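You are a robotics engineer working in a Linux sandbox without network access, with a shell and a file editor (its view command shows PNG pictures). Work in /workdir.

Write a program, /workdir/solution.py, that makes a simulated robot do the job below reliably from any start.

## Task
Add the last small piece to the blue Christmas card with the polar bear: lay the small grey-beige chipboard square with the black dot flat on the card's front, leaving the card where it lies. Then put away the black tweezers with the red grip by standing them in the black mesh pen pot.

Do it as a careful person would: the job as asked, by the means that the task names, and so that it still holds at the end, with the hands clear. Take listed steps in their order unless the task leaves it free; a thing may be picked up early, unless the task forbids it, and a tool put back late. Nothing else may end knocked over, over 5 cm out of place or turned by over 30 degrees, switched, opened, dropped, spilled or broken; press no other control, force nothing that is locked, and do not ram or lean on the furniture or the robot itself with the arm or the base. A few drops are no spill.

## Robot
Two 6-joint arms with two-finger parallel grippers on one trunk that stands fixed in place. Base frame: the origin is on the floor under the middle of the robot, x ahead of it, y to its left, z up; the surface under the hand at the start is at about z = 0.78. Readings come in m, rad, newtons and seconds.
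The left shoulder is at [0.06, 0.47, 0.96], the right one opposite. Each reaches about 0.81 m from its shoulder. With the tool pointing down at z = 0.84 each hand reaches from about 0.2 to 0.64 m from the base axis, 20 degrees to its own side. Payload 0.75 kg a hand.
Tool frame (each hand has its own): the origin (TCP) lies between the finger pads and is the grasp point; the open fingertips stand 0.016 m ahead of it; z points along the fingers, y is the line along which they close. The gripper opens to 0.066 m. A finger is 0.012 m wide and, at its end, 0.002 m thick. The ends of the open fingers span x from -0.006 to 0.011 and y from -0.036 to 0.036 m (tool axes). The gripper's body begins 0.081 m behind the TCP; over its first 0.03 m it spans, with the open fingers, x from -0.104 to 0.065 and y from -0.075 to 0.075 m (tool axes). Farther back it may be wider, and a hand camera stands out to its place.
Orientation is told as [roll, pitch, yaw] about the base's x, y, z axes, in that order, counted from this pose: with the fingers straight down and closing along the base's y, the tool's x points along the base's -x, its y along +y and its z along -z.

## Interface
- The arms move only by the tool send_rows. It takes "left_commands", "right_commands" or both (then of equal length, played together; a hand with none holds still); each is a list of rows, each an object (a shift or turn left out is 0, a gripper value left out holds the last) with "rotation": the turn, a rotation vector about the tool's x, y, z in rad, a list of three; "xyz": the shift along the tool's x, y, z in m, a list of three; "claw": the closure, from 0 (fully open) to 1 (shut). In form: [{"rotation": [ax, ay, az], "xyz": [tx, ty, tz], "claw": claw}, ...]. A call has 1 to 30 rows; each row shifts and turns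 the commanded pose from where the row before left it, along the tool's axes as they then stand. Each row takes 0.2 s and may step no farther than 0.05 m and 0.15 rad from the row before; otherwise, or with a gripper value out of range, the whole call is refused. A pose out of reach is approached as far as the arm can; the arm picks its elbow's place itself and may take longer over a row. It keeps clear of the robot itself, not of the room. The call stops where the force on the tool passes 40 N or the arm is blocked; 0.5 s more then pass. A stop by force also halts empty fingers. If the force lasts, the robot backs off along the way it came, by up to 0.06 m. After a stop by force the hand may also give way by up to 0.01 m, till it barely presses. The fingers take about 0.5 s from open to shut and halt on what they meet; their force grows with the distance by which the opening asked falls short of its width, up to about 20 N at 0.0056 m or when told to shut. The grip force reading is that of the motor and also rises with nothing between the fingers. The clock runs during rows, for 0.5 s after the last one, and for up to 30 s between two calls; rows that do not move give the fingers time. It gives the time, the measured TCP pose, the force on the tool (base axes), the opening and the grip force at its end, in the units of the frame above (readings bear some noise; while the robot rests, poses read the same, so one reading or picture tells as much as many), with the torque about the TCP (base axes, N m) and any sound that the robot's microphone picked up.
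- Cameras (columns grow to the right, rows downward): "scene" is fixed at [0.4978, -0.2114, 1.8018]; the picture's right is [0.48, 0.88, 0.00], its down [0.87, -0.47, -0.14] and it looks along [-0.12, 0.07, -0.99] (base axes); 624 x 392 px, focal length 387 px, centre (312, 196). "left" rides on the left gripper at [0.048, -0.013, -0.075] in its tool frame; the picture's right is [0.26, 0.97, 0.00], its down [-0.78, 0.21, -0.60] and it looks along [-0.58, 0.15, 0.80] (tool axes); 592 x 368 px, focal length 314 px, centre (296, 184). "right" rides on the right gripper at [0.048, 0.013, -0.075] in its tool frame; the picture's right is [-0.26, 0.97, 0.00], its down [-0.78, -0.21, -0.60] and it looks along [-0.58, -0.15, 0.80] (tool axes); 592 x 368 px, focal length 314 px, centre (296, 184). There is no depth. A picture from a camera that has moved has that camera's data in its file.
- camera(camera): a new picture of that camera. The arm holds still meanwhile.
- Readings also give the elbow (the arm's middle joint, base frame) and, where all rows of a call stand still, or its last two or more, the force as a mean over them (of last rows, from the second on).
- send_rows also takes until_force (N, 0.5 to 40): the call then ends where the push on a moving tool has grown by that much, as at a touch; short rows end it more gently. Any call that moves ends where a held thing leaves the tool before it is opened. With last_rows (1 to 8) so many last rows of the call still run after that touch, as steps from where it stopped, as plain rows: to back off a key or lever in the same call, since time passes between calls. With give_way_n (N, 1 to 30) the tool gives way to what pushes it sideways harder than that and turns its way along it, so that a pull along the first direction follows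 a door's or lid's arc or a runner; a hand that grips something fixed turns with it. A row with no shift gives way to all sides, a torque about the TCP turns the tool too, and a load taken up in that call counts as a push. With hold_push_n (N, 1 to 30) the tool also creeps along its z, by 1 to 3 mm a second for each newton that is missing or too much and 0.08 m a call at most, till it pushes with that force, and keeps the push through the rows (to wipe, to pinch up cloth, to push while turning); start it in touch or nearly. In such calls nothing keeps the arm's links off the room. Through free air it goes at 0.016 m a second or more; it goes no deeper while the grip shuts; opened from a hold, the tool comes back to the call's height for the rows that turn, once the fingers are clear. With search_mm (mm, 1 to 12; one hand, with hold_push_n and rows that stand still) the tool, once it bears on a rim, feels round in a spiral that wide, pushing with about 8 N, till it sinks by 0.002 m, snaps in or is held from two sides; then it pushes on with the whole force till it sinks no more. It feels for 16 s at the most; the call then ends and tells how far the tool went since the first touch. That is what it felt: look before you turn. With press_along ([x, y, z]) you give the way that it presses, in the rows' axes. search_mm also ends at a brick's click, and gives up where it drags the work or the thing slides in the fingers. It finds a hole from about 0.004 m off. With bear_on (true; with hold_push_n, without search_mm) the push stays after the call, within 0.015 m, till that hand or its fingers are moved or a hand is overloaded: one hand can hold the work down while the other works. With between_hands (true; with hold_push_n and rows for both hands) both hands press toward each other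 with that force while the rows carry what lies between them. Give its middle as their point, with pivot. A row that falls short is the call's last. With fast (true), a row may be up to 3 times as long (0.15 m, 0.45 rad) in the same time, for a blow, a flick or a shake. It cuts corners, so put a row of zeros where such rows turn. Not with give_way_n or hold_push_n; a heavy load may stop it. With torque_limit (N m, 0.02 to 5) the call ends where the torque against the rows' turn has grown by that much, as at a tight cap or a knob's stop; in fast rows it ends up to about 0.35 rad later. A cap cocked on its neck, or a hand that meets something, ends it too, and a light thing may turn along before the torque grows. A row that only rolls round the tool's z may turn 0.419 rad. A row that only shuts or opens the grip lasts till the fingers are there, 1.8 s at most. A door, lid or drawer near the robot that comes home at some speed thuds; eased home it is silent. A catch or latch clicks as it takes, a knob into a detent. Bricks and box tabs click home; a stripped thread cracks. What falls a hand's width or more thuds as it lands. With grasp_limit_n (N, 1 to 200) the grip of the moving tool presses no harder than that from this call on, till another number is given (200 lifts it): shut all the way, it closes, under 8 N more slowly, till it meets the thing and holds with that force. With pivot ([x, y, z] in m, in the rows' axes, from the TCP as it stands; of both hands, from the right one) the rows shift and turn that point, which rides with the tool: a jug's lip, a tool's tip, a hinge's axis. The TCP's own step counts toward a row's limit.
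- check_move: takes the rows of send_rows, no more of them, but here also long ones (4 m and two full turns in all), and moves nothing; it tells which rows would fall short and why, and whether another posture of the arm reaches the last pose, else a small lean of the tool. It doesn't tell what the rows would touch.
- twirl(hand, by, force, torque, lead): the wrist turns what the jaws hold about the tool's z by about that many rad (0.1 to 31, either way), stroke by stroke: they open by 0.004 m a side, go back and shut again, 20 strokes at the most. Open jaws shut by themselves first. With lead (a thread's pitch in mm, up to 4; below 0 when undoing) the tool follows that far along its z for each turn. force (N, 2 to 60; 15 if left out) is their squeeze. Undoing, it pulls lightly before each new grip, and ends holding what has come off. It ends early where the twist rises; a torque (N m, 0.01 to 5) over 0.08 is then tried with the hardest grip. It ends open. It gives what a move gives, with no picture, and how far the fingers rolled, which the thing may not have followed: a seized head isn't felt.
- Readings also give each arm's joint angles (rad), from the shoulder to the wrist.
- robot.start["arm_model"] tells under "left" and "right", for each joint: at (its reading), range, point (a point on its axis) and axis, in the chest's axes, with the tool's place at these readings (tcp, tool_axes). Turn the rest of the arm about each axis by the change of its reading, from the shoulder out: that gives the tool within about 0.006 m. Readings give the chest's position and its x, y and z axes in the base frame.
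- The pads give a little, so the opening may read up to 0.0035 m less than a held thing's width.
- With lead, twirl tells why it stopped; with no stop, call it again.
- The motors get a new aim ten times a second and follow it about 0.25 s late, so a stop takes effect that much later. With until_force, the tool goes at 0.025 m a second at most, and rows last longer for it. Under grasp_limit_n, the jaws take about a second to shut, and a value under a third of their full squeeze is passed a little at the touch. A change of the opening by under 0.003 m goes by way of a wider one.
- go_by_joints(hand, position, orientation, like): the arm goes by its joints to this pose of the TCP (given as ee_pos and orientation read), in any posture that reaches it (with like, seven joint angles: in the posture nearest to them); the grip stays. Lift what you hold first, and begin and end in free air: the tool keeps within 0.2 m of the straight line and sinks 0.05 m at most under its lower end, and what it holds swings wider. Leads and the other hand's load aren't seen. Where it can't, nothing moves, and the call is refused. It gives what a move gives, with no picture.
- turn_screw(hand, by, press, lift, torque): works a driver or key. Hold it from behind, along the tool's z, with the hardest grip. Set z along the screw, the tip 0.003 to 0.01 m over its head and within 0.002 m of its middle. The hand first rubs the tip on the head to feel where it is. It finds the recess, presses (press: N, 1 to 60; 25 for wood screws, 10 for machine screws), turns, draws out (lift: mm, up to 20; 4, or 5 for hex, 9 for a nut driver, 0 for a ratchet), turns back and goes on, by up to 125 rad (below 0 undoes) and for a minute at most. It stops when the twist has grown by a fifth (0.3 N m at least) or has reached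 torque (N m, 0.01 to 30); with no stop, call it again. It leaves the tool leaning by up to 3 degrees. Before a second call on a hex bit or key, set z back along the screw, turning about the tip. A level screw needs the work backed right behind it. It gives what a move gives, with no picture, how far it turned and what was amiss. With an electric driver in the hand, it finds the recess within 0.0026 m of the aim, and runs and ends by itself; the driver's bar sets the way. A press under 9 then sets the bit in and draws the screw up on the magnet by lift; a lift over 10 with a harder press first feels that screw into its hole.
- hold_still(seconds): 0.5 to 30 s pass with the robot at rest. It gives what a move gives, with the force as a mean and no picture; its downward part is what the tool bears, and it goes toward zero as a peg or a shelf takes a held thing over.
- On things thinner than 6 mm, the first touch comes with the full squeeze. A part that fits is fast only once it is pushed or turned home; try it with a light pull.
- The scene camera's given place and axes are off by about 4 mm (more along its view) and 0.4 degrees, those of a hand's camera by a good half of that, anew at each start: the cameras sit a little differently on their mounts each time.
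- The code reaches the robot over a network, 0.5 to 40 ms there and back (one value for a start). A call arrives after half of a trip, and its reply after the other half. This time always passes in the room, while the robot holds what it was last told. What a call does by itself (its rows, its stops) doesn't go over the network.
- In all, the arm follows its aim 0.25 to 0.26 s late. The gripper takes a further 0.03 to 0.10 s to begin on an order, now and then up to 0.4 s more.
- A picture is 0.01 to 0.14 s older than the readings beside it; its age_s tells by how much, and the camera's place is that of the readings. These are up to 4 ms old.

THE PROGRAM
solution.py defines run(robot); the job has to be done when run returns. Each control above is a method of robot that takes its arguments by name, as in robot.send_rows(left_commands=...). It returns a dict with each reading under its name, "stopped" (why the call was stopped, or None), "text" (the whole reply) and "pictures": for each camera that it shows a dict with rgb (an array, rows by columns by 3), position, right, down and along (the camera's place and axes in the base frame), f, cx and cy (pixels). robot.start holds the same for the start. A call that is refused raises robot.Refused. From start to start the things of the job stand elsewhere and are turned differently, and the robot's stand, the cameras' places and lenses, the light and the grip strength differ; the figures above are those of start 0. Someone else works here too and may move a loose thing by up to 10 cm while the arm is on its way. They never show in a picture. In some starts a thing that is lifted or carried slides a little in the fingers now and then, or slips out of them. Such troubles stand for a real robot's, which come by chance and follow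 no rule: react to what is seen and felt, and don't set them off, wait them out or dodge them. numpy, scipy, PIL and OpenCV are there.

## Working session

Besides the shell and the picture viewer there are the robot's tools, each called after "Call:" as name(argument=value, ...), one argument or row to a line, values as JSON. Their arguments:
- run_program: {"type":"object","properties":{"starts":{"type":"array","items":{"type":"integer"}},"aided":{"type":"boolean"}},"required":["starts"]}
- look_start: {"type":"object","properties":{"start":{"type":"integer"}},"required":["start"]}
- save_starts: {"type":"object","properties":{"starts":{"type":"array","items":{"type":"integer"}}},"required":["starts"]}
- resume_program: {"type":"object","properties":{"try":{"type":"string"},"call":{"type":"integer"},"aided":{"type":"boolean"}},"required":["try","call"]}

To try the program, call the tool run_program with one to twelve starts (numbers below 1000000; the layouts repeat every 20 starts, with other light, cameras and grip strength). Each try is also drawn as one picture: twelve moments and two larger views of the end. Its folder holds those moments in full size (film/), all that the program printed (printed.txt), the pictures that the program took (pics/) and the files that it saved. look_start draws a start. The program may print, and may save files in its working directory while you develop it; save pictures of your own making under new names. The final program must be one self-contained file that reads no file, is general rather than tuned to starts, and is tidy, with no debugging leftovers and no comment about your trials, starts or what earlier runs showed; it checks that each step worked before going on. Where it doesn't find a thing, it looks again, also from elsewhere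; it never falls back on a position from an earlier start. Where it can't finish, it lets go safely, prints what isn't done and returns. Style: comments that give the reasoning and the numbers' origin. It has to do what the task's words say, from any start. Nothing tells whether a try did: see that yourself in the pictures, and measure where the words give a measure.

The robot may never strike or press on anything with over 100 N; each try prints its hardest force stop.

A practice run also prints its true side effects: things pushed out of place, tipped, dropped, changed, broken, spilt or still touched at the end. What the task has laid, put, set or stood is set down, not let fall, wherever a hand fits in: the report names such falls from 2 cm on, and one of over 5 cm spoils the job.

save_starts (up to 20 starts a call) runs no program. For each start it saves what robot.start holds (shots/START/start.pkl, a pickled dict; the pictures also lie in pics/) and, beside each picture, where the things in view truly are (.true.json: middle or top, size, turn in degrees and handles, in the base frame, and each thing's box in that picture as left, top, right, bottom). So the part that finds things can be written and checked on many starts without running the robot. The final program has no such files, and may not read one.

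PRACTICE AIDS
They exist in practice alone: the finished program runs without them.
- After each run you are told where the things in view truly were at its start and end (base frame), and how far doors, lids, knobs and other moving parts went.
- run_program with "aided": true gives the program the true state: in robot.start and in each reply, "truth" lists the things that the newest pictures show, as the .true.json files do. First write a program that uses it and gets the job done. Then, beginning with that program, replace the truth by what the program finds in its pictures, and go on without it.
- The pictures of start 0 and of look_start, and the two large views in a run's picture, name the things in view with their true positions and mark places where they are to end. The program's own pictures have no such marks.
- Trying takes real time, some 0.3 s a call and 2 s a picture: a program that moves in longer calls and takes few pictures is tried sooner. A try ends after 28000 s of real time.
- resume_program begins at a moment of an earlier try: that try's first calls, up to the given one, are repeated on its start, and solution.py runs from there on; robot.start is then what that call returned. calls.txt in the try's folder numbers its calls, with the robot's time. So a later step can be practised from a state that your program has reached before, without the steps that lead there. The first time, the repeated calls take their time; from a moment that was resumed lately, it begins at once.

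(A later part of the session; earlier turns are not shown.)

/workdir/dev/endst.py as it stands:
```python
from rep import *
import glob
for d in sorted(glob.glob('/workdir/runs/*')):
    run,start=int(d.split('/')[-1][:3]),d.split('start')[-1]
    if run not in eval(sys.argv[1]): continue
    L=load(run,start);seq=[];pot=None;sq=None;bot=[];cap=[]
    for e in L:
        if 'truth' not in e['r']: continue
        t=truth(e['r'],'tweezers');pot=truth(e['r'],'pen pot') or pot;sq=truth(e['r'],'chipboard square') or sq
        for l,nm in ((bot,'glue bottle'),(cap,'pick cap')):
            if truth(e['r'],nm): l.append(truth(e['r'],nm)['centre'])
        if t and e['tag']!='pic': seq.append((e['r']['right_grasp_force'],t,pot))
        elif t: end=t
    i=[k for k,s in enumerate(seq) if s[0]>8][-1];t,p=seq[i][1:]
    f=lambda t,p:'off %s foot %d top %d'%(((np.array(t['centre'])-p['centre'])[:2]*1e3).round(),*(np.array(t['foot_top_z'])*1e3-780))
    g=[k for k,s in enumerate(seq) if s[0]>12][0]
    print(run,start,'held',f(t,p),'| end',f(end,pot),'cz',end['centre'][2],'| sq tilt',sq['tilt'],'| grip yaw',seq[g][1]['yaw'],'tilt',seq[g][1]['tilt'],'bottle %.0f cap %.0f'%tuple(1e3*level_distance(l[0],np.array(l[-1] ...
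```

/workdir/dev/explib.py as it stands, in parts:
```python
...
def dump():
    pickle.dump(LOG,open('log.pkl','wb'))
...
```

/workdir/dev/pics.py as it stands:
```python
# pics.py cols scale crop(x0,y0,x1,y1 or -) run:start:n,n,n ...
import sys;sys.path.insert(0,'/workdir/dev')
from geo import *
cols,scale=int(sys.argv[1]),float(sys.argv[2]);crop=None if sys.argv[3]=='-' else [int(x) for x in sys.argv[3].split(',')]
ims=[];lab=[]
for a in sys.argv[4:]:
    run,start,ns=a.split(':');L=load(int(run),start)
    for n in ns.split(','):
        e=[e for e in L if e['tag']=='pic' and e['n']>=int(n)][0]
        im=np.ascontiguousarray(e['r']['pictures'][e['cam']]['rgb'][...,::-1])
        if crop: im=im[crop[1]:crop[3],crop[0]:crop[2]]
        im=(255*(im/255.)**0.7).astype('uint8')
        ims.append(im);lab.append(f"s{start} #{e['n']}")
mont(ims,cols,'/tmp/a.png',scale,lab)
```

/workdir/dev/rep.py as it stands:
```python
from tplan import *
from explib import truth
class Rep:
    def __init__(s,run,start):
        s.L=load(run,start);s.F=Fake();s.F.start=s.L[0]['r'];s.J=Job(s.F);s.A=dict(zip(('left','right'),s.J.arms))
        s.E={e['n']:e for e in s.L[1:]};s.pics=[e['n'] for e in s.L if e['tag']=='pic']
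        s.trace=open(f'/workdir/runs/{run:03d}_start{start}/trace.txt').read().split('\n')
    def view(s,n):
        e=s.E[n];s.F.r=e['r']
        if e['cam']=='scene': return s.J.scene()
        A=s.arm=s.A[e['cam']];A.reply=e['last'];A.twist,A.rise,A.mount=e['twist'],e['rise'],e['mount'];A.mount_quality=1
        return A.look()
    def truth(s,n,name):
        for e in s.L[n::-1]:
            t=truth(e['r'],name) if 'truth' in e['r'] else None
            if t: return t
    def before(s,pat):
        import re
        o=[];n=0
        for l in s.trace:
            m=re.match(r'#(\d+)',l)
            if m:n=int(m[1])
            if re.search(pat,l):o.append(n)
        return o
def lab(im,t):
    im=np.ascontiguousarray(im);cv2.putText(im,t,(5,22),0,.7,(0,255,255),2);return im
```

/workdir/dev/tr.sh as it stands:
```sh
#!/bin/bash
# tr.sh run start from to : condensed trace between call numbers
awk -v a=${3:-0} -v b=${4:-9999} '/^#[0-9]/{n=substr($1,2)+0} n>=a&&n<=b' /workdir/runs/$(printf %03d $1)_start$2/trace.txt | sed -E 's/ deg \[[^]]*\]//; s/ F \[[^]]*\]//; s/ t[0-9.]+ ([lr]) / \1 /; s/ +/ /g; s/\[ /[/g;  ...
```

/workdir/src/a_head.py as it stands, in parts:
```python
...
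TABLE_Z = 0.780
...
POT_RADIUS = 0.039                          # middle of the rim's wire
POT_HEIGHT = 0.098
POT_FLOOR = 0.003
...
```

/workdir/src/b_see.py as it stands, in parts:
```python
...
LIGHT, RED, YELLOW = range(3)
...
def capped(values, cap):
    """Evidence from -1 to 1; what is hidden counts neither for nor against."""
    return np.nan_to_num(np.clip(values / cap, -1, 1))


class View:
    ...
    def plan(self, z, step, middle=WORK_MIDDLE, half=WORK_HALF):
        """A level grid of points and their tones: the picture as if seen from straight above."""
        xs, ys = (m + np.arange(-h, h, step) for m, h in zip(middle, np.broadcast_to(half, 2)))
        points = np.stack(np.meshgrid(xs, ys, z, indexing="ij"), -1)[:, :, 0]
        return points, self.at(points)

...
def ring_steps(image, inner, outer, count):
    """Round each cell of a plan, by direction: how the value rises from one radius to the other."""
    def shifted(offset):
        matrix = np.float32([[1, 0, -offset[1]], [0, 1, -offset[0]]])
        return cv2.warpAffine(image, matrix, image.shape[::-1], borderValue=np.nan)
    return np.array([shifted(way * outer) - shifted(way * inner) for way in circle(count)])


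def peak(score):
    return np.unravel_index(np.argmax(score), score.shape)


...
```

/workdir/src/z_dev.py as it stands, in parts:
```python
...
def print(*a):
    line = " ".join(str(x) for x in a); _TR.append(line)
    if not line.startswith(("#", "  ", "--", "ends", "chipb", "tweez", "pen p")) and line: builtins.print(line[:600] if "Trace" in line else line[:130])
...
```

Call:
run_program(
  starts=[46,49,51,52,53,54,58,59],
  aided=true,
)

```text
start 46: the program ran to its end; ended at 286 s after 167 calls; force stops 0; side effects: none; picture: runs/014_start46/film.png
truly, at the start (base frame, m): chipboard square middle [0.379, 0.224, 0.781], turned -124.0 degrees; tweezers middle [0.688, -0.189, 0.791], turned -99.0 degrees; pen pot middle [0.442, -0.39, 0.829], turned -121.0 degrees; card front middle [0.384, 0.001, 0.782], turned to -0.0 degrees (shut 0.0, open 172.0); ribbon bow middle [0.412, 0.015, 0.786], turned to -0.0 degrees (shut -4.0, open 60.0); ribbon bow middle [0.431, 0.039, 0.783], turned to -4.5 degrees (shut -9.0, open 60.0); pointed paper snowflake middle [0.608, -0.33, 0.786], turned -82.0 degrees; wax pick middle [0.587, 0.013, 0.79], turned 99.0 degrees; pick cap middle [0.641, -0.229, 0.791], turned 69.0 degrees; feathery paper snowflake middle [0.637, -0.182, 0.786], turned -72.0 degrees; pointed paper snowflake middle [0.661, -0.228, 0.786], turned -70.0 degrees; tweezer grip middle [0.686, -0.196, 0.796], turned to -0.0 degrees (shut 0.0, open 4.0)
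truly, at the end (base frame, m): chipboard square middle [0.38, -0.018, 0.785], turned -150.0 degrees; tweezers middle [0.438, -0.382, 0.831], turned 149.0 degrees; pen pot middle [0.441, -0.379, 0.829], turned -120.0 degrees; tweezer grip middle [0.438, -0.382, 0.84], turned to -0.0 degrees (shut 0.0, open 4.0)
truly, parts that move: card front turns from 0 (shut) to 172 (open) degrees: -0 at the start, -0 to -0 on the way, -0 at the end; ribbon bow turns from -4 (shut) to 60 (open) degrees: -0 at the start, -3.2 to -0 on the way, -0.2 at the end; ribbon bow turns from -9 (shut) to 60 (open) degrees: -4.5 at the start, -4.5 to -4 on the way, -4 at the end; tweezer grip turns from 0 (shut) to 4 (open) degrees: -0 at the start, -0 to 0.2 on the way, -0 at the end; sequin box lid turns from 0 (shut) to 150 (open) degrees: -0 at the start, -0 to -0 on the way, -0 at the end; ribbon bow turns from -9 (shut) to 60 (open) degrees: -4.3 at the start, -4.5 to -4.1 on the way, -4.5 at the end; ribbon bow turns from -4 (shut) to 60 (open) degrees: -0.2 at the start, -0.2 to -0.2 on the way, -0.2 at the end
Setback: stopped in row 6 (left hand): the held thing left the tool; the commanded pose is now the measured one
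Setback: the hand does not see the tweezers at the same place as before
Setback: stopped in row 4 (right hand): the held thing left the tool; the commanded pose is now the measured one

start 49: the program ran to its end; ended at 123 s after 71 calls; force stops 0; side effects: none; picture: runs/014_start49/film.png
truly, at the start (base frame, m): chipboard square middle [0.369, 0.217, 0.781], turned 180.0 degrees; tweezers middle [0.688, -0.189, 0.791], turned -99.0 degrees; pen pot middle [0.339, -0.24, 0.829], turned 168.0 degrees; ribbon bow middle [0.38, -0.062, 0.783], turned to -4.5 degrees (shut -9.0, open 60.0); card front middle [0.385, -0.002, 0.782], turned to -0.0 degrees (shut 0.0, open 172.0); ribbon bow middle [0.376, -0.032, 0.786], turned to -0.0 degrees (shut -4.0, open 60.0); wax pick middle [0.587, 0.013, 0.79], turned 99.0 degrees
truly, at the end (base frame, m): chipboard square middle [0.372, 0.013, 0.785], turned 164.0 degrees; tweezers middle [0.338, -0.236, 0.83], turned -159.0 degrees; pen pot middle [0.342, -0.237, 0.829], turned 168.0 degrees; tweezer grip middle [0.338, -0.24, 0.839], turned to -0.0 degrees (shut 0.0, open 4.0)
truly, parts that move: ribbon bow turns from -9 (shut) to 60 (open) degrees: -4.5 at the start, -4.5 to -4.5 on the way, -4.5 at the end; card front turns from 0 (shut) to 172 (open) degrees: -0 at the start, -0 to -0 on the way, -0 at the end; ribbon bow turns from -4 (shut) to 60 (open) degrees: -0 at the start, -0 to -0 on the way, 0 at the end; tweezer grip turns from 0 (shut) to 4 (open) degrees: -0 at the start, -0 to -0 on the way, -0 at the end; sequin box lid turns from 0 (shut) to 150 (open) degrees: -0 at the start, -0 to -0 on the way, -0 at the end; ribbon bow turns from -9 (shut) to 60 (open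) degrees: -4.4 at the start, -4.4 to -4.2 on the way, -4.2 at the end; ribbon bow turns from -4 (shut) to 60 (open) degrees: 0.1 at the start, 0.1 to 0.1 on the way, 0.1 at the end; ribbon bow turns from -4 (shut) to 60 (open) degrees: 0.1 at the start, 0.1 to 0.1 on the way, 0.1 at the end

start 51: the program ran to its end; ended at 322 s after 189 calls; force stops 0; side effects: tweezers was dropped, not set down; picture: runs/014_start51/film.png
truly, at the start (base frame, m): chipboard square middle [0.371, 0.196, 0.781], turned 51.0 degrees; tweezers middle [0.688, -0.189, 0.791], turned -99.0 degrees; pen pot middle [0.385, -0.243, 0.829], turned -127.0 degrees; ribbon bow middle [0.399, -0.023, 0.783], turned to -4.5 degrees (shut -9.0, open 60.0); ribbon bow middle [0.382, 0.003, 0.786], turned to -0.0 degrees (shut -4.0, open 60.0); card front middle [0.377, 0.033, 0.782], turned to -0.0 degrees (shut 0.0, open 172.0); wax pick middle [0.587, 0.013, 0.79], turned 99.0 degrees; feathery paper snowflake middle [0.637, -0.182, 0.786], turned -72.0 degrees; pick cap middle [0.641, -0.23, 0.791], turned 69.0 degrees; pointed paper snowflake middle [0.608, -0.33, 0.786], turned -82.0 degrees; pointed paper snowflake middle [0.661, -0.228, 0.786], turned -70.0 degrees
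truly, at the end (base frame, m): chipboard square middle [0.364, 0.044, 0.785], turned 15.0 degrees; tweezers middle [0.342, -0.227, 0.788], turned -120.0 degrees; pen pot middle [0.385, -0.243, 0.829], turned -127.0 degrees; card offcut middle [0.525, 0.594, 0.784], turned -95.0 degrees; card offcut middle [0.525, 0.618, 0.784], turned -91.0 degrees; scrap tray middle [0.525, 0.63, 0.792], turned -90.0 degrees; card offcut middle [0.525, 0.642, 0.784], turned -87.0 degrees; tweezer grip middle [0.334, -0.231, 0.79], turned to -0.0 degrees (shut 0.0, open 4.0); card offcut middle [0.525, 0.666, 0.784], turned -83.0 degrees
truly, parts that move: ribbon bow turns from -9 (shut) to 60 (open) degrees: -4.5 at the start, -4.5 to -4.2 on the way, -4.2 at the end; ribbon bow turns from -4 (shut) to 60 (open) degrees: -0 at the start, -0 to 1.1 on the way, 1 at the end; card front turns from 0 (shut) to 172 (open) degrees: -0 at the start, -0 to -0 on the way, -0 at the end; tweezer grip turns from 0 (shut) to 4 (open) degrees: -0 at the start, -0 to 0.7 on the way, -0 at the end; ribbon bow turns from -9 (shut) to 60 (open) degrees: -4.5 at the start, -4.5 to -4.5 on the way, -4.5 at the end; sequin box lid turns from 0 (shut) to 150 (open) degrees: -0 at the start, -0 to -0 on the way, -0 at the end; ribbon bow turns from -9 (shut) to 60 (open) degrees: -4.5 at the start, -4.5 to -4.5 on the way, -4.5 at the end
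Setback: stopped in row 6 (left hand): the held thing left the tool; the commanded pose is now the measured one
Setback: the fingers are 0 mm apart and do not hold the tweezers
Setback: stopped in row 12 (right hand): the held thing left the tool; the commanded pose is now the measured one
Setback: no hand can get at the tweezers
Setback: no hand can get at the tweezers
Setback: no hand can get at the tweezers
Setback: no hand can get at the tweezers
Setback: no hand can get at the tweezers
Setback: no hand can get at the tweezers
Not done: the tweezers are not seen in the pot. The square is on the card.

start 52: the program ran to its end; ended at 238 s after 136 calls; force stops 0; side effects: none; picture: runs/014_start52/film.png
truly, at the start (base frame, m): chipboard square middle [0.388, 0.224, 0.781], turned 176.0 degrees; tweezers middle [0.688, -0.189, 0.791], turned -99.0 degrees; pen pot middle [0.406, -0.375, 0.829], turned -6.0 degrees; ribbon bow middle [0.375, -0.032, 0.786], turned to -0.0 degrees (shut -4.0, open 60.0); card front middle [0.387, -0.004, 0.782], turned to -0.0 degrees (shut 0.0, open 172.0); ribbon bow middle [0.375, -0.063, 0.783], turned to -4.5 degrees (shut -9.0, open 60.0); wax pick middle [0.587, 0.013, 0.79], turned 99.0 degrees; pointed paper snowflake middle [0.608, -0.33, 0.786], turned -82.0 degrees; pick cap middle [0.641, -0.229, 0.791], turned 69.0 degrees; feathery paper snowflake middle [0.637, -0.182, 0.786], turned -72.0 degrees; pointed paper snowflake middle [0.661, -0.228, 0.786], turned -70.0 degrees
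truly, at the end (base frame, m): chipboard square middle [0.375, 0.014, 0.785], turned -110.0 degrees; tweezers middle [0.404, -0.376, 0.831], turned -124.0 degrees; pen pot middle [0.41, -0.376, 0.829], turned -6.0 degrees; filming light switch middle [0.45, 0.531, 1.257], slid to -0.0 (shut 0.0, open 0.01); tweezer grip middle [0.406, -0.38, 0.838], turned to -0.0 degrees (shut 0.0, open 4.0)
truly, parts that move: ribbon bow turns from -4 (shut) to 60 (open) degrees: -0 at the start, -0 to 9.2 on the way, 1 at the end; card front turns from 0 (shut) to 172 (open) degrees: -0 at the start, -0 to -0 on the way, -0 at the end; ribbon bow turns from -9 (shut) to 60 (open) degrees: -4.5 at the start, -4.5 to -4.2 on the way, -4.2 at the end; filming light switch slides from 0 (shut) to 10 (open) mm: -0 at the start, -0 to -0 on the way, -0 at the end; tweezer grip turns from 0 (shut) to 4 (open) degrees: -0 at the start, -0 to 1.2 on the way, -0 at the end; sequin box lid turns from 0 (shut) to 150 (open) degrees: -0 at the start, -0 to -0 on the way, -0 at the end; ribbon bow turns from -9 (shut) to 60 (open) degrees: -3.8 at the start, -4.5 to -3.8 on the way, -4.5 at the end; ribbon bow turns from -9 (shut) to 60 (open) degrees: -4.5 at the start, -4.5 to -4.5 on the way, -4.5 at the end
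Setback: stopped in row 18 (left hand): the held thing left the tool; the commanded pose is now the measured one
Setback: the right hand is held up on its way

start 53: the program ran to its end; ended at 148 s after 90 calls; force stops 0; side effects: none; picture: runs/014_start53/film.png
truly, at the start (base frame, m): chipboard square middle [0.378, 0.184, 0.781], turned -26.0 degrees; tweezers middle [0.688, -0.189, 0.791], turned -99.0 degrees; pen pot middle [0.393, -0.297, 0.829], turned 166.0 degrees; ribbon bow middle [0.321, 0.051, 0.783], turned to -4.5 degrees (shut -9.0, open 60.0); ribbon bow middle [0.351, 0.056, 0.786], turned to -0.0 degrees (shut -4.0, open 60.0); card front middle [0.381, 0.048, 0.782], turned to -0.0 degrees (shut 0.0, open 172.0); pointed paper snowflake middle [0.608, -0.33, 0.786], turned -82.0 degrees; pick cap middle [0.641, -0.23, 0.791], turned 69.0 degrees; feathery paper snowflake middle [0.637, -0.182, 0.786], turned -72.0 degrees; pointed paper snowflake middle [0.661, -0.228, 0.786], turned -70.0 degrees; wax pick middle [0.587, 0.013, 0.79], turned 99.0 degrees; tweezer grip middle [0.686, -0.196, 0.796], turned to -0.0 degrees (shut 0.0, open 4.0)
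truly, at the end (base frame, m): chipboard square middle [0.397, 0.058, 0.785], turned -16.0 degrees; tweezers middle [0.386, -0.292, 0.832], turned -127.0 degrees; pen pot middle [0.398, -0.298, 0.829], turned 168.0 degrees; tweezer grip middle [0.388, -0.297, 0.838], turned to -0.0 degrees (shut 0.0, open 4.0); card offcut middle [0.525, 0.594, 0.784], turned -95.0 degrees; card offcut middle [0.525, 0.618, 0.784], turned -91.0 degrees; scrap tray middle [0.525, 0.63, 0.792], turned -90.0 degrees; card offcut middle [0.525, 0.642, 0.784], turned -87.0 degrees; card offcut middle [0.525, 0.666, 0.784], turned -83.0 degrees
truly, parts that move: ribbon bow turns from -9 (shut) to 60 (open) degrees: -4.5 at the start, -4.5 to -4.5 on the way, -4.5 at the end; ribbon bow turns from -4 (shut) to 60 (open) degrees: -0 at the start, -0 to 0.1 on the way, 0.1 at the end; card front turns from 0 (shut) to 172 (open) degrees: -0 at the start, -0 to -0 on the way, -0 at the end; tweezer grip turns from 0 (shut) to 4 (open) degrees: -0 at the start, -0 to 0.3 on the way, -0 at the end; sequin box lid turns from 0 (shut) to 150 (open) degrees: -0 at the start, -0 to -0 on the way, -0 at the end; ribbon bow turns from -9 (shut) to 60 (open) degrees: -3.8 at the start, -4.2 to -3.8 on the way, -4.2 at the end; ribbon bow turns from -4 (shut) to 60 (open) degrees: 0.1 at the start, 0.1 to 0.1 on the way, 0.1 at the end; ribbon bow turns from -4 (shut) to 60 (open) degrees: 0.1 at the start, 0.1 to 0.1 on the way, 0.1 at the end

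start 54: the program ran to its end; ended at 132 s after 78 calls; force stops 0; side effects: none; picture: runs/014_start54/film.png
truly, at the start (base frame, m): chipboard square middle [0.381, 0.2, 0.781], turned 156.0 degrees; tweezers middle [0.688, -0.189, 0.791], turned -99.0 degrees; pen pot middle [0.363, -0.388, 0.829], turned -135.0 degrees; ribbon bow middle [0.356, 0.071, 0.783], turned to -4.5 degrees (shut -9.0, open 60.0); ribbon bow middle [0.369, 0.043, 0.786], turned to -0.0 degrees (shut -4.0, open 60.0); card front middle [0.371, 0.012, 0.782], turned to -0.0 degrees (shut 0.0, open 172.0); wax pick middle [0.587, 0.013, 0.79], turned 99.0 degrees; pointed paper snowflake middle [0.608, -0.33, 0.786], turned -82.0 degrees
truly, at the end (base frame, m): chipboard square middle [0.387, 0.002, 0.785], turned 93.0 degrees; tweezers middle [0.351, -0.385, 0.832], turned -110.0 degrees; pen pot middle [0.368, -0.387, 0.829], turned -136.0 degrees; tweezer grip middle [0.355, -0.389, 0.839], turned to -0.0 degrees (shut 0.0, open 4.0)
truly, parts that move: ribbon bow turns from -9 (shut) to 60 (open) degrees: -4.5 at the start, -4.5 to -4.4 on the way, -4.5 at the end; ribbon bow turns from -4 (shut) to 60 (open) degrees: -0 at the start, -3.2 to -0 on the way, -3.2 at the end; card front turns from 0 (shut) to 172 (open) degrees: -0 at the start, -0 to -0 on the way, -0 at the end; ribbon bow turns from -4 (shut) to 60 (open) degrees: -0 at the start, -3.2 to -0 on the way, -3.2 at the end; tweezer grip turns from 0 (shut) to 4 (open) degrees: -0 at the start, -0 to -0 on the way, -0 at the end; sequin box lid turns from 0 (shut) to 150 (open) degrees: -0 at the start, -0 to -0 on the way, -0 at the end

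start 58: the program ran to its end; ended at 223 s after 132 calls; force stops 0; side effects: none; picture: runs/014_start58/film.png
truly, at the start (base frame, m): chipboard square middle [0.408, 0.212, 0.781], turned -2.0 degrees; tweezers middle [0.688, -0.189, 0.791], turned -99.0 degrees; pen pot middle [0.365, -0.4, 0.829], turned -131.0 degrees; ribbon bow middle [0.34, 0.003, 0.783], turned to -4.5 degrees (shut -9.0, open 60.0); ribbon bow middle [0.37, 0.005, 0.786], turned to -0.0 degrees (shut -4.0, open 60.0); card front middle [0.399, -0.006, 0.782], turned to -0.0 degrees (shut 0.0, open 172.0); wax pick middle [0.587, 0.013, 0.79], turned 99.0 degrees
truly, at the end (base frame, m): chipboard square middle [0.412, 0.002, 0.785], turned -33.0 degrees; tweezers middle [0.365, -0.4, 0.83], turned -135.0 degrees; pen pot middle [0.37, -0.401, 0.829], turned -131.0 degrees; tweezer grip middle [0.366, -0.406, 0.837], turned to -0.0 degrees (shut 0.0, open 4.0); card offcut middle [0.525, 0.594, 0.784], turned -95.0 degrees; card offcut middle [0.525, 0.618, 0.784], turned -91.0 degrees; scrap tray middle [0.525, 0.63, 0.792], turned -90.0 degrees; card offcut middle [0.525, 0.642, 0.784], turned -87.0 degrees; card offcut middle [0.525, 0.666, 0.784], turned -83.0 degrees
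truly, parts that move: ribbon bow turns from -9 (shut) to 60 (open) degrees: -4.5 at the start, -4.5 to -3.9 on the way, -4.5 at the end; ribbon bow turns from -4 (shut) to 60 (open) degrees: -0 at the start, -4 to -0 on the way, -4 at the end; card front turns from 0 (shut) to 172 (open) degrees: -0 at the start, -0 to -0 on the way, -0 at the end; punch lever turns from 0 (shut) to 16 (open) degrees: -0 at the start, -0 to -0 on the way, -0 at the end; tweezer grip turns from 0 (shut) to 4 (open) degrees: -0 at the start, -0 to -0 on the way, -0 at the end; sequin box lid turns from 0 (shut) to 150 (open) degrees: -0 at the start, -0 to -0 on the way, -0 at the end; ribbon bow turns from -4 (shut) to 60 (open) degrees: -3.6 at the start, -4 to -3.6 on the way, -4 at the end
Setback: stopped in row 5 (left hand): the held thing left the tool; the commanded pose is now the measured one
Setback: stopped in row 5 (left hand): the held thing left the tool; the commanded pose is now the measured one

start 59: the program ran to its end; ended at 324 s after 189 calls; force stops 0; side effects: none; picture: runs/014_start59/film.png
truly, at the start (base frame, m): chipboard square middle [0.377, 0.17, 0.781], turned 31.0 degrees; tweezers middle [0.688, -0.189, 0.791], turned -99.0 degrees; pen pot middle [0.425, -0.243, 0.829], turned 155.0 degrees; card front middle [0.395, -0.04, 0.782], turned to -0.0 degrees (shut 0.0, open 172.0); ribbon bow middle [0.424, -0.053, 0.786], turned to -0.0 degrees (shut -4.0, open 60.0); ribbon bow middle [0.454, -0.054, 0.783], turned to -4.5 degrees (shut -9.0, open 60.0); pointed paper snowflake middle [0.608, -0.33, 0.786], turned -82.0 degrees; pick cap middle [0.641, -0.229, 0.791], turned 69.0 degrees; feathery paper snowflake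 middle [0.637, -0.182, 0.786], turned -72.0 degrees; pointed paper snowflake middle [0.661, -0.228, 0.786], turned -70.0 degrees; wax pick middle [0.587, 0.013, 0.79], turned 99.0 degrees; tweezer grip middle [0.686, -0.196, 0.796], turned to -0.0 degrees (shut 0.0, open 4.0); glue bottle middle [0.73, -0.219, 0.811], turned 0.0 degrees
truly, at the end (base frame, m): chipboard square middle [0.376, -0.054, 0.785], turned 69.0 degrees; christmas card middle [0.396, -0.038, 0.78], turned 157.0 degrees; tweezers middle [0.423, -0.237, 0.831], turned -161.0 degrees; pen pot middle [0.43, -0.247, 0.829], turned 154.0 degrees; tweezer grip middle [0.422, -0.243, 0.837], turned to -0.0 degrees (shut 0.0, open 4.0); scrap tray middle [0.525, 0.63, 0.792], turned -90.0 degrees
truly, parts that move: card front turns from 0 (shut) to 172 (open) degrees: -0 at the start, -0 to -0 on the way, -0 at the end; ribbon bow turns from -4 (shut) to 60 (open) degrees: -0 at the start, -0 to 0.1 on the way, 0.1 at the end; ribbon bow turns from -9 (shut) to 60 (open) degrees: -4.5 at the start, -4.5 to -4.4 on the way, -4.5 at the end; tweezer grip turns from 0 (shut) to 4 (open) degrees: -0 at the start, -0 to 0.1 on the way, -0 at the end; sequin box lid turns from 0 (shut) to 150 (open) degrees: -0 at the start, -0 to -0 on the way, -0 at the end; ribbon bow turns from -9 (shut) to 60 (open) degrees: -4.5 at the start, -4.5 to -4.5 on the way, -4.5 at the end
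Setback: stopped in row 12 (left hand): the held thing left the tool; the commanded pose is now the measured one
Setback: stopped in row 5 (right hand): the held thing left the tool; the commanded pose is now the measured one
Setback: stopped in row 15 (right hand): the held thing left the tool; the commanded pose is now the measured one
```

```bash
cd /workdir/dev && python3 endst.py "(14,)"; cd ..; dev/tr.sh 14 51 95 189 | cut -c1-170 | tail -75
```

```text
14 46 held off [ -8. -14.] foot 18 top 134 | end off [-3. -3.] foot 0 top 102 cz 0.831 | sq tilt 0 | grip yaw -100.0 tilt 2 bottle 30 cap 0
14 49 held off [-21.  -7.] foot 13 top 128 | end off [-4.  1.] foot -3 top 104 cz 0.83 | sq tilt 0 | grip yaw -108.0 tilt 9 bottle 6 cap 0
14 51 held off [35. 15.] foot 116 top 230 | end off [-43.  16.] foot -3 top 19 cz 0.788 | sq tilt 0 | grip yaw -103.0 tilt 7 bottle 16 cap 0
14 52 held off [-16. -10.] foot 8 top 125 | end off [-6.  0.] foot -4 top 105 cz 0.831 | sq tilt 0 | grip yaw -108.0 tilt 6 bottle 7 cap 0
14 53 held off [-18.  -2.] foot 12 top 126 | end off [-12.   6.] foot -3 top 107 cz 0.832 | sq tilt 0 | grip yaw -102.0 tilt 4 bottle 4 cap 0
14 54 held off [-17. -10.] foot 12 top 127 | end off [-17.   2.] foot -3 top 108 cz 0.832 | sq tilt 0 | grip yaw -101.0 tilt 6 bottle 5 cap 0
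14 58 held off [-20.  -8.] foot 11 top 126 | end off [-5.  1.] foot -3 top 104 cz 0.83 | sq tilt 1 | grip yaw -104.0 tilt 7 bottle 4 cap 0
14 59 held off [-18.   7.] foot 12 top 128 | end off [-7. 10.] foot -4 top 105 cz 0.831 | sq tilt 1 | grip yaw -103.0 tilt 8 bottle 6 cap 0
 find_tweezers [704.7 -191.1 786. ] y70.0
#154(2) r mv [.699 -.193 .820] err [-0.5 -0.9 -1.5] w27.9/0.1 
#155(1) r look w27.9/0.1 
 find_tweezers [705.1 -190.2 786. ] y70.0
#156(1) r mv [.699 -.193 .820] err [0.8 0.4 1.2] w27.9/0.0 
#157(1) r look w27.9/0.0 
 find_tweezers [704.3 -191.3 786. ] y70.0
#160(3) r touch_down to [.699 -.194 .808] err [1. 0.6 0. ] w27.9/0.0 
#161(1) r look w27.9/0.0 
 find_tweezers [706.8 -188. 786. ] y70.0
#162(1) r open w15.8/3.6 tweezers[.703, -.177, 0.79] y-107.0 t0
#163(1) r open w15.8/2.9 
#163(2) r grip w15.8/2.9 
#164(1) r open w14.3/16.7 tweezers[.704, -.176, .791] y-107.0 t7
#165(1) r open w14.3/16.6 
#165(2) r grip w14.3/16.6 
#166(1) r mv [.700 -.192 .827] err [1.8 -0.9 2.1] w14.3/15.7 tweezers[.706, -.177, .811] y-108.0 t8
#167(1) r mv [.660 -.314 .864] err [1.3 3.9 4. ] w14.1/15.1 tweezers[.665, -.315, .853] y-109.0 t43
#169(2) r mv [.432 -.228 .975] err [-4.3 0.1 2.8] w13.9/15.0 tweezers[.417, -.232, .959] y-159.0 t69
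#170(1) r look w13.9/15.0 
 find_pot None
#171(1) r mv [.349 -.250 1.05 ] err [-1.6 3.7 2.9] w13.9/14.7 tweezers[.347, -.249, 1.031] y-162.0 t43
#172(1) r look w13.9/14.7 tweezers[.347, -.249, 1.03] y-162.0 t43
 find_pot None
#173(1) r mv [.432 -.228 .975] err [-0.8 3.9 -2.7] w13.9/14.1 tweezers[0.42, -.228, .953] y-160.0 t68
#174(1) r look w13.9/14.1 
 find_pot None
#175(1) r mv [.349 -.250 1.05 ] err [-1.5 1.5 2.2] w0.9/0.0 ! tweezers[.342, -.227, .788] y-120.0 t56
Setback: stopped in row 12 (right hand): the held thing left the tool; the commanded pose is now the measured one
#176(1) r open w0.9/0.1 tweezers[.342, -.227, .788] y-120.0 t58
#176(1) r grip w0.9/0.1 
#177(1) r open w19.7/0.1 
#178(1) r mv [.347 -.249 1.0556] err [0.7 -0.2 -2.5] w19.7/0.0 
#179(1) r open w31.8/0.1 
#180(1) r mv [.348 -.249 1.0785] err [-0.6 -0.3 -0.4] w31.8/0.1 
#181(1) r mv [.249 -.519 1.1001] err [-3.5 1.8 3.1] w31.8/0.1 
#182(1) r open w65.8/0.0 
 find_pot [384. -238. 780.] y0.0
 shows_in_pot False
 find_square [367. 47.6 780. ] y16.4
 find_card [382. 36. 780.] y12.0
 find_tweezers [339.8 -219.3 780. ] y238.0
Setback: no hand can get at the tweezers
 find_pot [384. -238. 780.] y0.0
 shows_in_pot False
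 find_square [367.2 47.5 780. ] y17.3
 find_card [382. 36. 780.] y12.0
 find_tweezers [339.8 -219.4 780. ] y238.0
Setback: no hand can get at the tweezers
 find_pot [384. -238. 780.] y0.0
 shows_in_pot False
 find_square [367. 47.7 780. ] y17.6
 find_card [382. 36. 780.] y12.0
 find_tweezers [339.7 -219.4 780. ] y238.0
Setback: no hand can get at the tweezers
 find_pot [384. -238. 780.] y0.0
 shows_in_pot False
 find_square [367. 47.7 780. ] y17.6
 find_card [382. 36. 780.] y12.0
 find_tweezers [339.7 -219.2 780. ] y238.0
Setback: no hand can get at the tweezers
 find_pot [384. -238. 780.] y0.0
 shows_in_pot False
 find_square [367.2 47.7 780. ] y17.6
 find_card [382. 36. 780.] y12.0
 find_tweezers [339.8 -219.2 780. ] y238.0
Setback: no hand can get at the tweezers
 find_pot [384. -238. 780.] y0.0
 shows_in_pot False
 find_square [367.2 47.7 780. ] y17.0
 find_card [382. 36. 780.] y12.0
 find_tweezers [339.7 -219.5 780. ] y238.0
Setback: no hand can get at the tweezers
Not done: the tweezers are not seen in the pot. The square is on the card.
# end 
```

View /workdir/runs/014_start51/film.png

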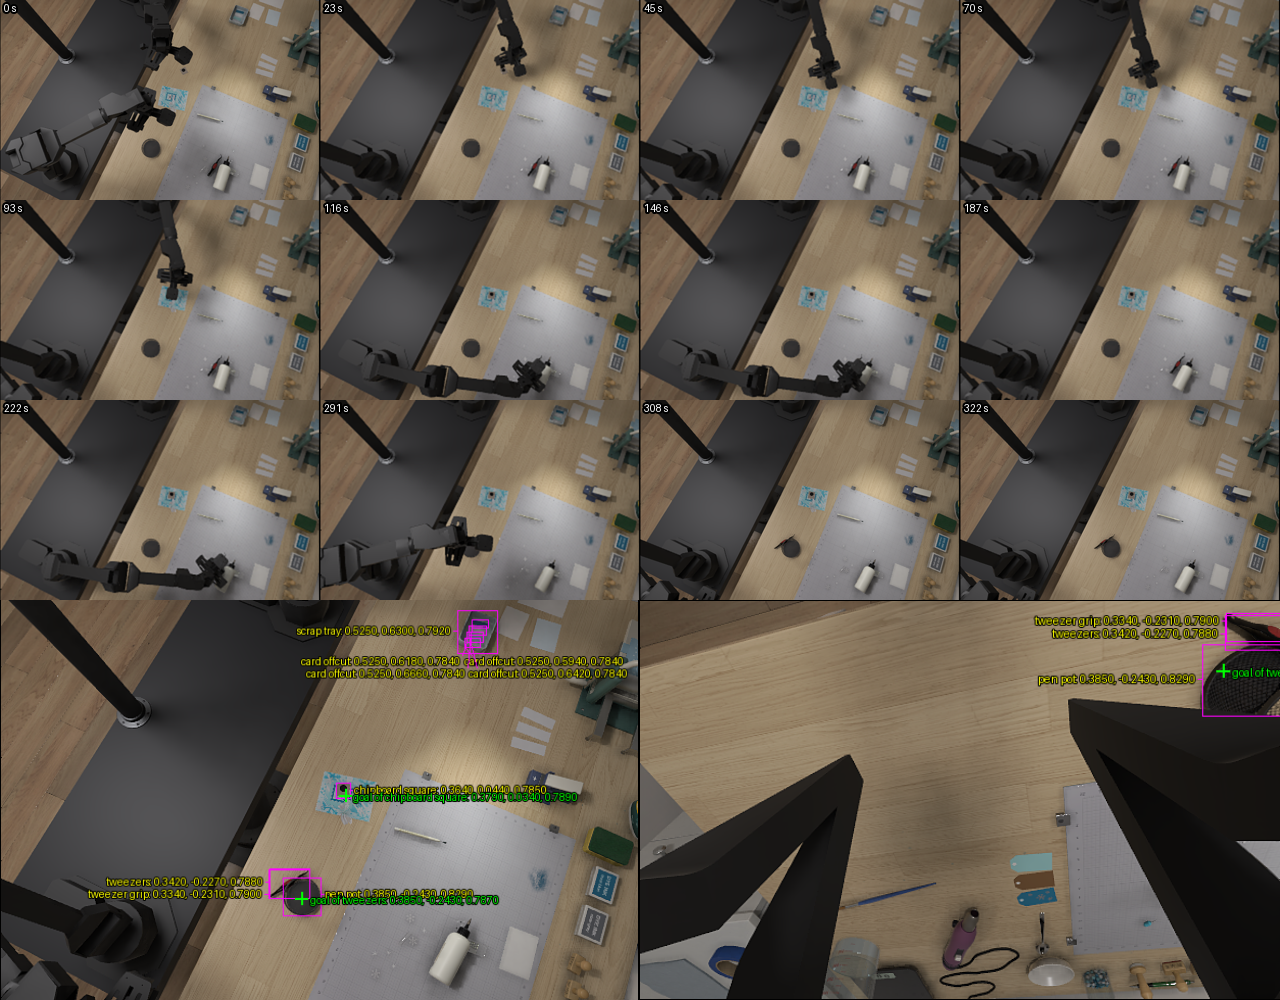

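```bash
cd /workdir && python3 dev/pics.py 2 1 - 14:51:170,172,174,161; cat dev/rep.py; dev/tr.sh 14 51 70 153 | cut -c1-150 | grep -v "look w" | tail -90
```

```text
from tplan import *
from explib import truth
class Rep:
    def __init__(s,run,start):
        s.L=load(run,start);s.F=Fake();s.F.start=s.L[0]['r'];s.J=Job(s.F);s.A=dict(zip(('left','right'),s.J.arms))
        s.E={e['n']:e for e in s.L[1:]};s.pics=[e['n'] for e in s.L if e['tag']=='pic']
        s.trace=open(f'/workdir/runs/{run:03d}_start{start}/trace.txt').read().split('\n')
    def view(s,n):
        e=s.E[n];s.F.r=e['r']
        if e['cam']=='scene': return s.J.scene()
        A=s.arm=s.A[e['cam']];A.reply=e['last'];A.twist,A.rise,A.mount=e['twist'],e['rise'],e['mount'];A.mount_quality=1
        return A.look()
    def truth(s,n,name):
        for e in s.L[n::-1]:
            t=truth(e['r'],name) if 'truth' in e['r'] else None
            if t: return t
    def before(s,pat):
        import re
        o=[];n=0
        for l in s.trace:
            m=re.match(r'#(\d+)',l)
            if m:n=int(m[1])
            if re.search(pat,l):o.append(n)
        return o
def lab(im,t):
    im=np.ascontiguousarray(im);cv2.putText(im,t,(5,22),0,.7,(0,255,255),2);return im
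 find_tweezers [710. -183.2 786. ] y72.0
#71(1) r mv [.675 -.248 .845] err [-0.1 -1. 0.4] w66.0/0.1 
 find_tweezers [702.9 -184. 786. ] y74.0
#72(0) r level twist [-2.6 0. 3.3] rise -4.4 w66.0/0.1 
 find_tweezers [692.4 -199.6 786. ] y78.0
#73(1) r open w28.1/0.0 
#74(1) r mv [.688 -.203 .819] err [1.7 -0.7 -0.2] w28.1/0.0 
 find_tweezers [694.7 -198. 786. ] y78.0
#76(1) r mv [.690 -.201 .819] err [1.2 -0.6 -0.5] w28.1/0.1 
 find_tweezers [694.1 -198.3 786. ] y78.0
#79(2) r touch_down to [.690 -.201 .807] err [2.9 1. 3. ] w28.1/0.0 
 find_tweezers [692.4 -201.9 786. ] y76.0
#82(2) r mv [.688 -.205 .819] err [1.7 0.6 0.2] w28.1/0.0 
 find_tweezers [690.8 -204.5 786. ] y78.0
#87(4) r mv [.687 -.208 .819] err [2.9 0.2 4.6] w28.1/0.1 
 find_tweezers [690.6 -204.7 786. ] y78.0
#89(1) r mv [.686 -.208 .819] err [-0.1 1.3 -0.3] w28.1/0.1 
 find_tweezers [690.7 -204.6 786. ] y76.0
#93(3) r touch_down to [.686 -.208 .807] err [2.3 0.2 -1.8] w28.1/0.1 tweezers[.689, -.189, .791] y-99.0 t2
 find_tweezers [696.9 -198.4 786. ] y76.0
#97(3) r mv [.693 -.201 .819] err [1.4 0.9 0.8] w28.1/0.1 tweezers[0.69, -.189, .791] y-99.0 t1
 find_tweezers [694.6 -200.9 786. ] y78.0
#102(4) r mv [.690 -.204 .819] err [2.2 0.7 5.1] w28.1/0.0 
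 find_tweezers [694.2 -201.4 786. ] y78.0
#104(1) r mv [.690 -.204 .819] err [0.3 -0.5 -1. ] w28.1/0.0 
 find_tweezers [694.3 -201.2 786. ] y76.0
#107(2) r touch_down to [.690 -.204 .807] err [2.6 -0.3 0.4] w28.1/0.1 tweezers[0.69, -.189, 0.79] y-100.0 t0
 find_tweezers [695.5 -200.6 786. ] y76.0
#109(1) r open w15.0/5.4 tweezers[.694, -.191, .791] y-103.0 t7
#110(1) r open w15.0/5.4 
#110(2) r grip w15.0/5.4 
#111(1) r open w14.6/15.2 tweezers[.694, -0.19, .792] y-103.0 t7
#111(1) r grip w14.6/15.2 
#112(1) r mv [.693 -.204 .826] err [4.5 0.5 6.3] w0.0/15.8 tweezers[.698, -.175, 0.79] y-103.0 t0
Setback: the fingers are 0 mm apart and do not hold the tweezers
#113(1) r open w0.0/16.4 ! 
#113(1) r grip w0.0/16.4 ! 
#114(1) r open w0.0/16.1 
#114(1) r grip w0.0/16.1 
#115(1) r open w20.1/0.0 
#117(2) r mv [.696 -.203 .835] err [-0.8 -0.3 -1.1] w20.1/0.0 
#118(1) r open w32.0/0.1 
#119(1) r mv [.695 -.203 .859] err [0.6 0.4 2. ] w32.0/0.0 
#120(1) r mv [.664 -.259 0.93 ] err [0.5 1.2 0.2] w32.0/0.0 
#121(1) r mv [.249 -.519 1.1001] err [0.7 4.3 1.1] w32.0/0.0 
#122(1) r open w66.0/0.0 
 find_pot [388. -240. 780.] y0.0
 shows_in_pot False
 find_square [367.1 47.9 780. ] y17.5
 find_card [382. 36. 780.] y12.0
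 find_tweezers [696.8 -182.3 786. ] y72.0
#124(1) r mv [.603 -.327 0.93 ] err [-2.4 2.5 0. ] w66.0/0.1 
#125(1) r mv [.632 -.286 .876] err [-2.3 0.4 -1.9] w66.0/0.0 
 find_tweezers [720.5 -171.8 786. ] y68.0
#127(1) r mv [.681 -.234 .845] err [1.2 -2.3 1.2] w66.0/0.1 
 find_tweezers [713.8 -170.6 786. ] y70.0
#128(0) r level twist [-3.3 -1. 3.2] rise -2.6 w66.0/0.1 
 find_tweezers [704.6 -183.7 786. ] y74.0
#129(1) r open w29.4/0.0 
#133(4) r mv [.699 -.186 .820] err [0.1 0.3 0.9] w27.9/0.0 
 find_tweezers [706.8 -182.7 786. ] y74.0
#138(4) r mv [.701 -.185 .820] err [-1.7 -0.1 -3.6] w27.9/0.0 tweezers[.699, -.175, 0.79] y-103.0 t0
 find_tweezers [707.4 -181.8 786. ] y72.0
#143(4) r mv [.702 -.184 .820] err [-1.3 -0.8 -5.5] w27.9/0.1 
 find_tweezers [708.2 -181.5 786. ] y72.0
#146(2) r touch_down to [.703 -.184 .808] err [3.1 -0.1 3.4] w27.9/0.1 tweezers[0.7, -.175, 0.79] y-105.0 t0
 find_tweezers [706.1 -188. 786. ] y80.0
#151(4) r mv [.701 -.190 .820] err [-0.2 -0.6 -1.5] w27.9/0.1 tweezers[.702, -.176, 0.79] y-106.0 t0
 find_tweezers [704.7 -191.1 786. ] y70.0
```

View /tmp/a.png

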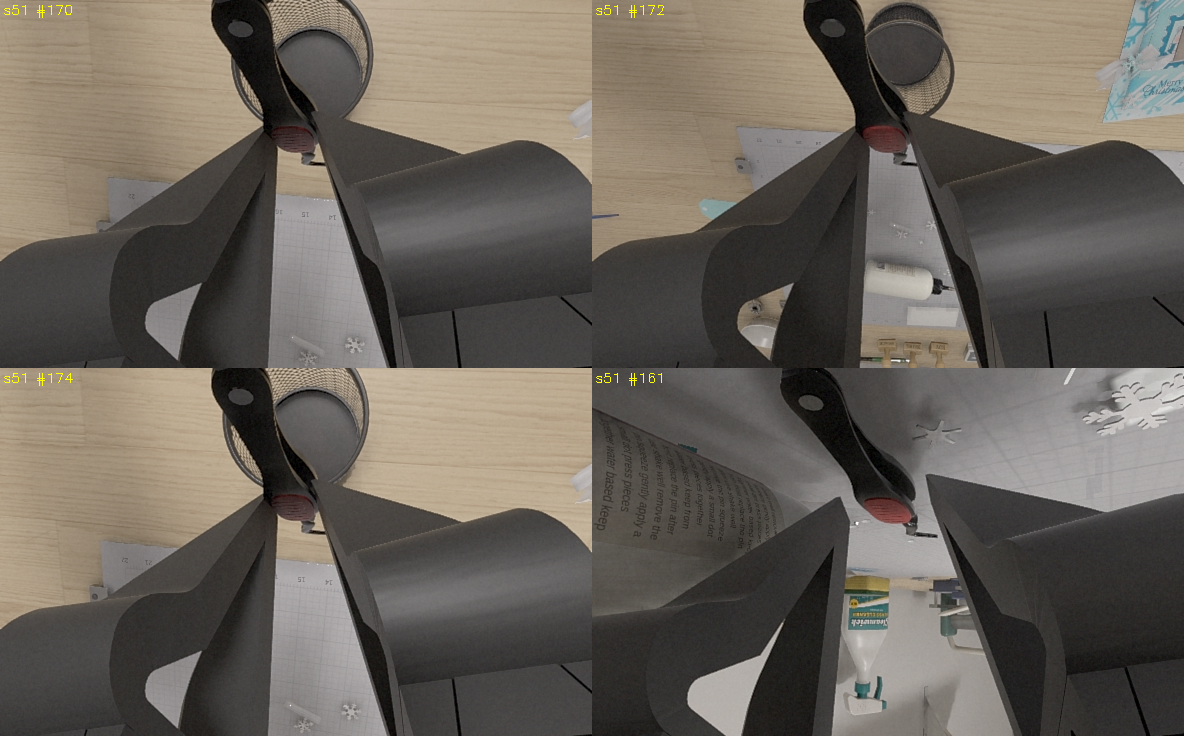

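```bash
cd /workdir/dev && cat > tpot2.py <<'E'
from rep import *
import glob,re
def scores(view,middle,half=0.18):
    step=.002
    points, low = view.plan(TABLE_Z + POT_FLOOR, step, middle, half)
    high = view.plan(TABLE_Z + POT_HEIGHT - 0.001, step, middle, half)[1]
    rim = capped(ring_steps(high[..., LIGHT], POT_RADIUS / step, POT_RADIUS / step + 3, 36),.9).mean(0)
    foot = capped(ring_steps(low[..., LIGHT], POT_RADIUS / step - 4, POT_RADIUS / step + 3, 36),.4).mean(0)
    return points,rim,foot
C=[]
for d in sorted(glob.glob('/workdir/runs/01[1-9]*')):
    run,start=int(d.split('/')[-1][:3]),int(d.split('start')[-1])
    R=Rep(run,start)
    for n in sorted(set(R.before('find_pot|find_rim'))):
        e=R.E.get(n)
        if not e or e['tag']!='pic' or e['cam']=='scene': continue
        v=R.view(n);t=np.array(R.truth(n,'pen pot')['centre']);t[2]=.78
        C.append((run,start,n,v,t,R.arm.opening,e['r']['pictures'][e['cam']]['rgb']))
pickle.dump([(a,b,c,v.__dict__,t,o,rgb) for a,b,c,v,t,o,rgb in C],open('/tmp/potviews.pkl','wb'))
for run,start,n,v,t,o,_ in C:
    if run!=14: continue
    P,rim,foot=scores(v,t);s=(2*rim+foot)/3
    f=lambda s:'%.2f %s'%(s.max(),((P[peak(s)]-t)[:2]*1e3).round())
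    print(run,start,n,'z%.3f w%.0f'%(v.hand[0][2],o*1e3),'all',f(s),'rim',f(rim),'foot',f(foot))
print(len(C))
E
python3 tpot2.py
```

```text
14 46 149 z0.966 w15 all 0.25 [-8.  4.] rim 0.29 [ 2. 14.] foot 0.58 [-10.  18.]
14 46 151 z1.047 w14 all 0.37 [ 2. 18.] rim 0.37 [-10. -12.] foot 0.69 [ 2. 22.]
14 46 153 z0.888 w14 all 0.29 [-8.  6.] rim 0.28 [-10.   6.] foot 0.46 [  4. -56.]
14 46 165 z0.952 w66 all 0.53 [-4.  6.] rim 0.55 [-4.  6.] foot 0.84 [-2. 14.]
14 49 56 z0.972 w15 all 0.31 [-10.   6.] rim 0.39 [-4.  4.] foot 0.56 [-14.   8.]
14 49 58 z1.047 w15 all 0.36 [-16.   6.] rim 0.30 [-16.   4.] foot 0.59 [-14.  10.]
14 49 60 z0.894 w15 all 0.34 [-4. -2.] rim 0.43 [-2. -2.] foot 0.48 [-22.  14.]
14 49 69 z0.973 w66 all 0.68 [-6.  4.] rim 0.75 [-4.  4.] foot 0.63 [-10.  18.]
14 51 170 z0.978 w14 all 0.29 [18.  6.] rim 0.41 [-6.  6.] foot 0.66 [-12.  16.]
14 51 172 z1.053 w14 all 0.23 [ 46. -12.] rim 0.31 [-4.  8.] foot 0.47 [-10.  26.]
14 51 174 z0.973 w14 all 0.32 [18.  6.] rim 0.41 [-4.  6.] foot 0.65 [-10.  18.]
14 52 123 z0.970 w14 all 0.40 [0. 2.] rim 0.42 [0. 2.] foot 0.62 [  6. -40.]
14 52 125 z0.890 w14 all 0.44 [0. 0.] rim 0.51 [0. 0.] foot 0.57 [  2. -52.]
14 52 134 z0.969 w66 all 0.71 [2. 2.] rim 0.70 [0. 0.] foot 0.85 [6. 2.]
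14 53 77 z0.975 w14 all 0.37 [ 4. -4.] rim 0.42 [ 4. -2.] foot 0.53 [ -2. -10.]
14 53 79 z0.895 w14 all 0.42 [ 2. -2.] rim 0.50 [ 2. -2.] foot 0.51 [-14. -46.]
14 53 88 z0.976 w66 all 0.65 [ 2. -4.] rim 0.72 [ 2. -2.] foot 0.89 [ 6. -8.]
14 54 65 z0.973 w15 all 0.43 [ 4. -2.] rim 0.40 [ 6. -2.] foot 0.80 [-4. -6.]
14 54 67 z0.896 w15 all 0.47 [ 0. -2.] rim 0.56 [ 0. -2.] foot 0.53 [  4. -50.]
14 54 76 z0.973 w66 all 0.70 [ 2. -2.] rim 0.78 [ 2. -2.] foot 0.72 [ 4. -4.]
14 58 119 z0.972 w14 all 0.42 [ 4. -4.] rim 0.43 [ 4. -4.] foot 0.70 [-6. -4.]
14 58 121 z0.889 w14 all 0.44 [ 2. -2.] rim 0.48 [ 0. -2.] foot 0.56 [  2. -52.]
14 58 130 z0.969 w66 all 0.72 [ 4. -6.] rim 0.74 [ 4. -4.] foot 0.80 [ 6. -6.]
14 59 176 z0.975 w15 all 0.43 [ -2. -10.] rim 0.48 [  2. -10.] foot 0.55 [-6. -8.]
14 59 178 z0.894 w15 all 0.45 [ 0. -6.] rim 0.51 [ 0. -6.] foot 0.53 [-32. -44.]
14 59 187 z0.971 w66 all 0.65 [ 0. -8.] rim 0.80 [ 0. -8.] foot 0.81 [ -2. -14.]
98
```

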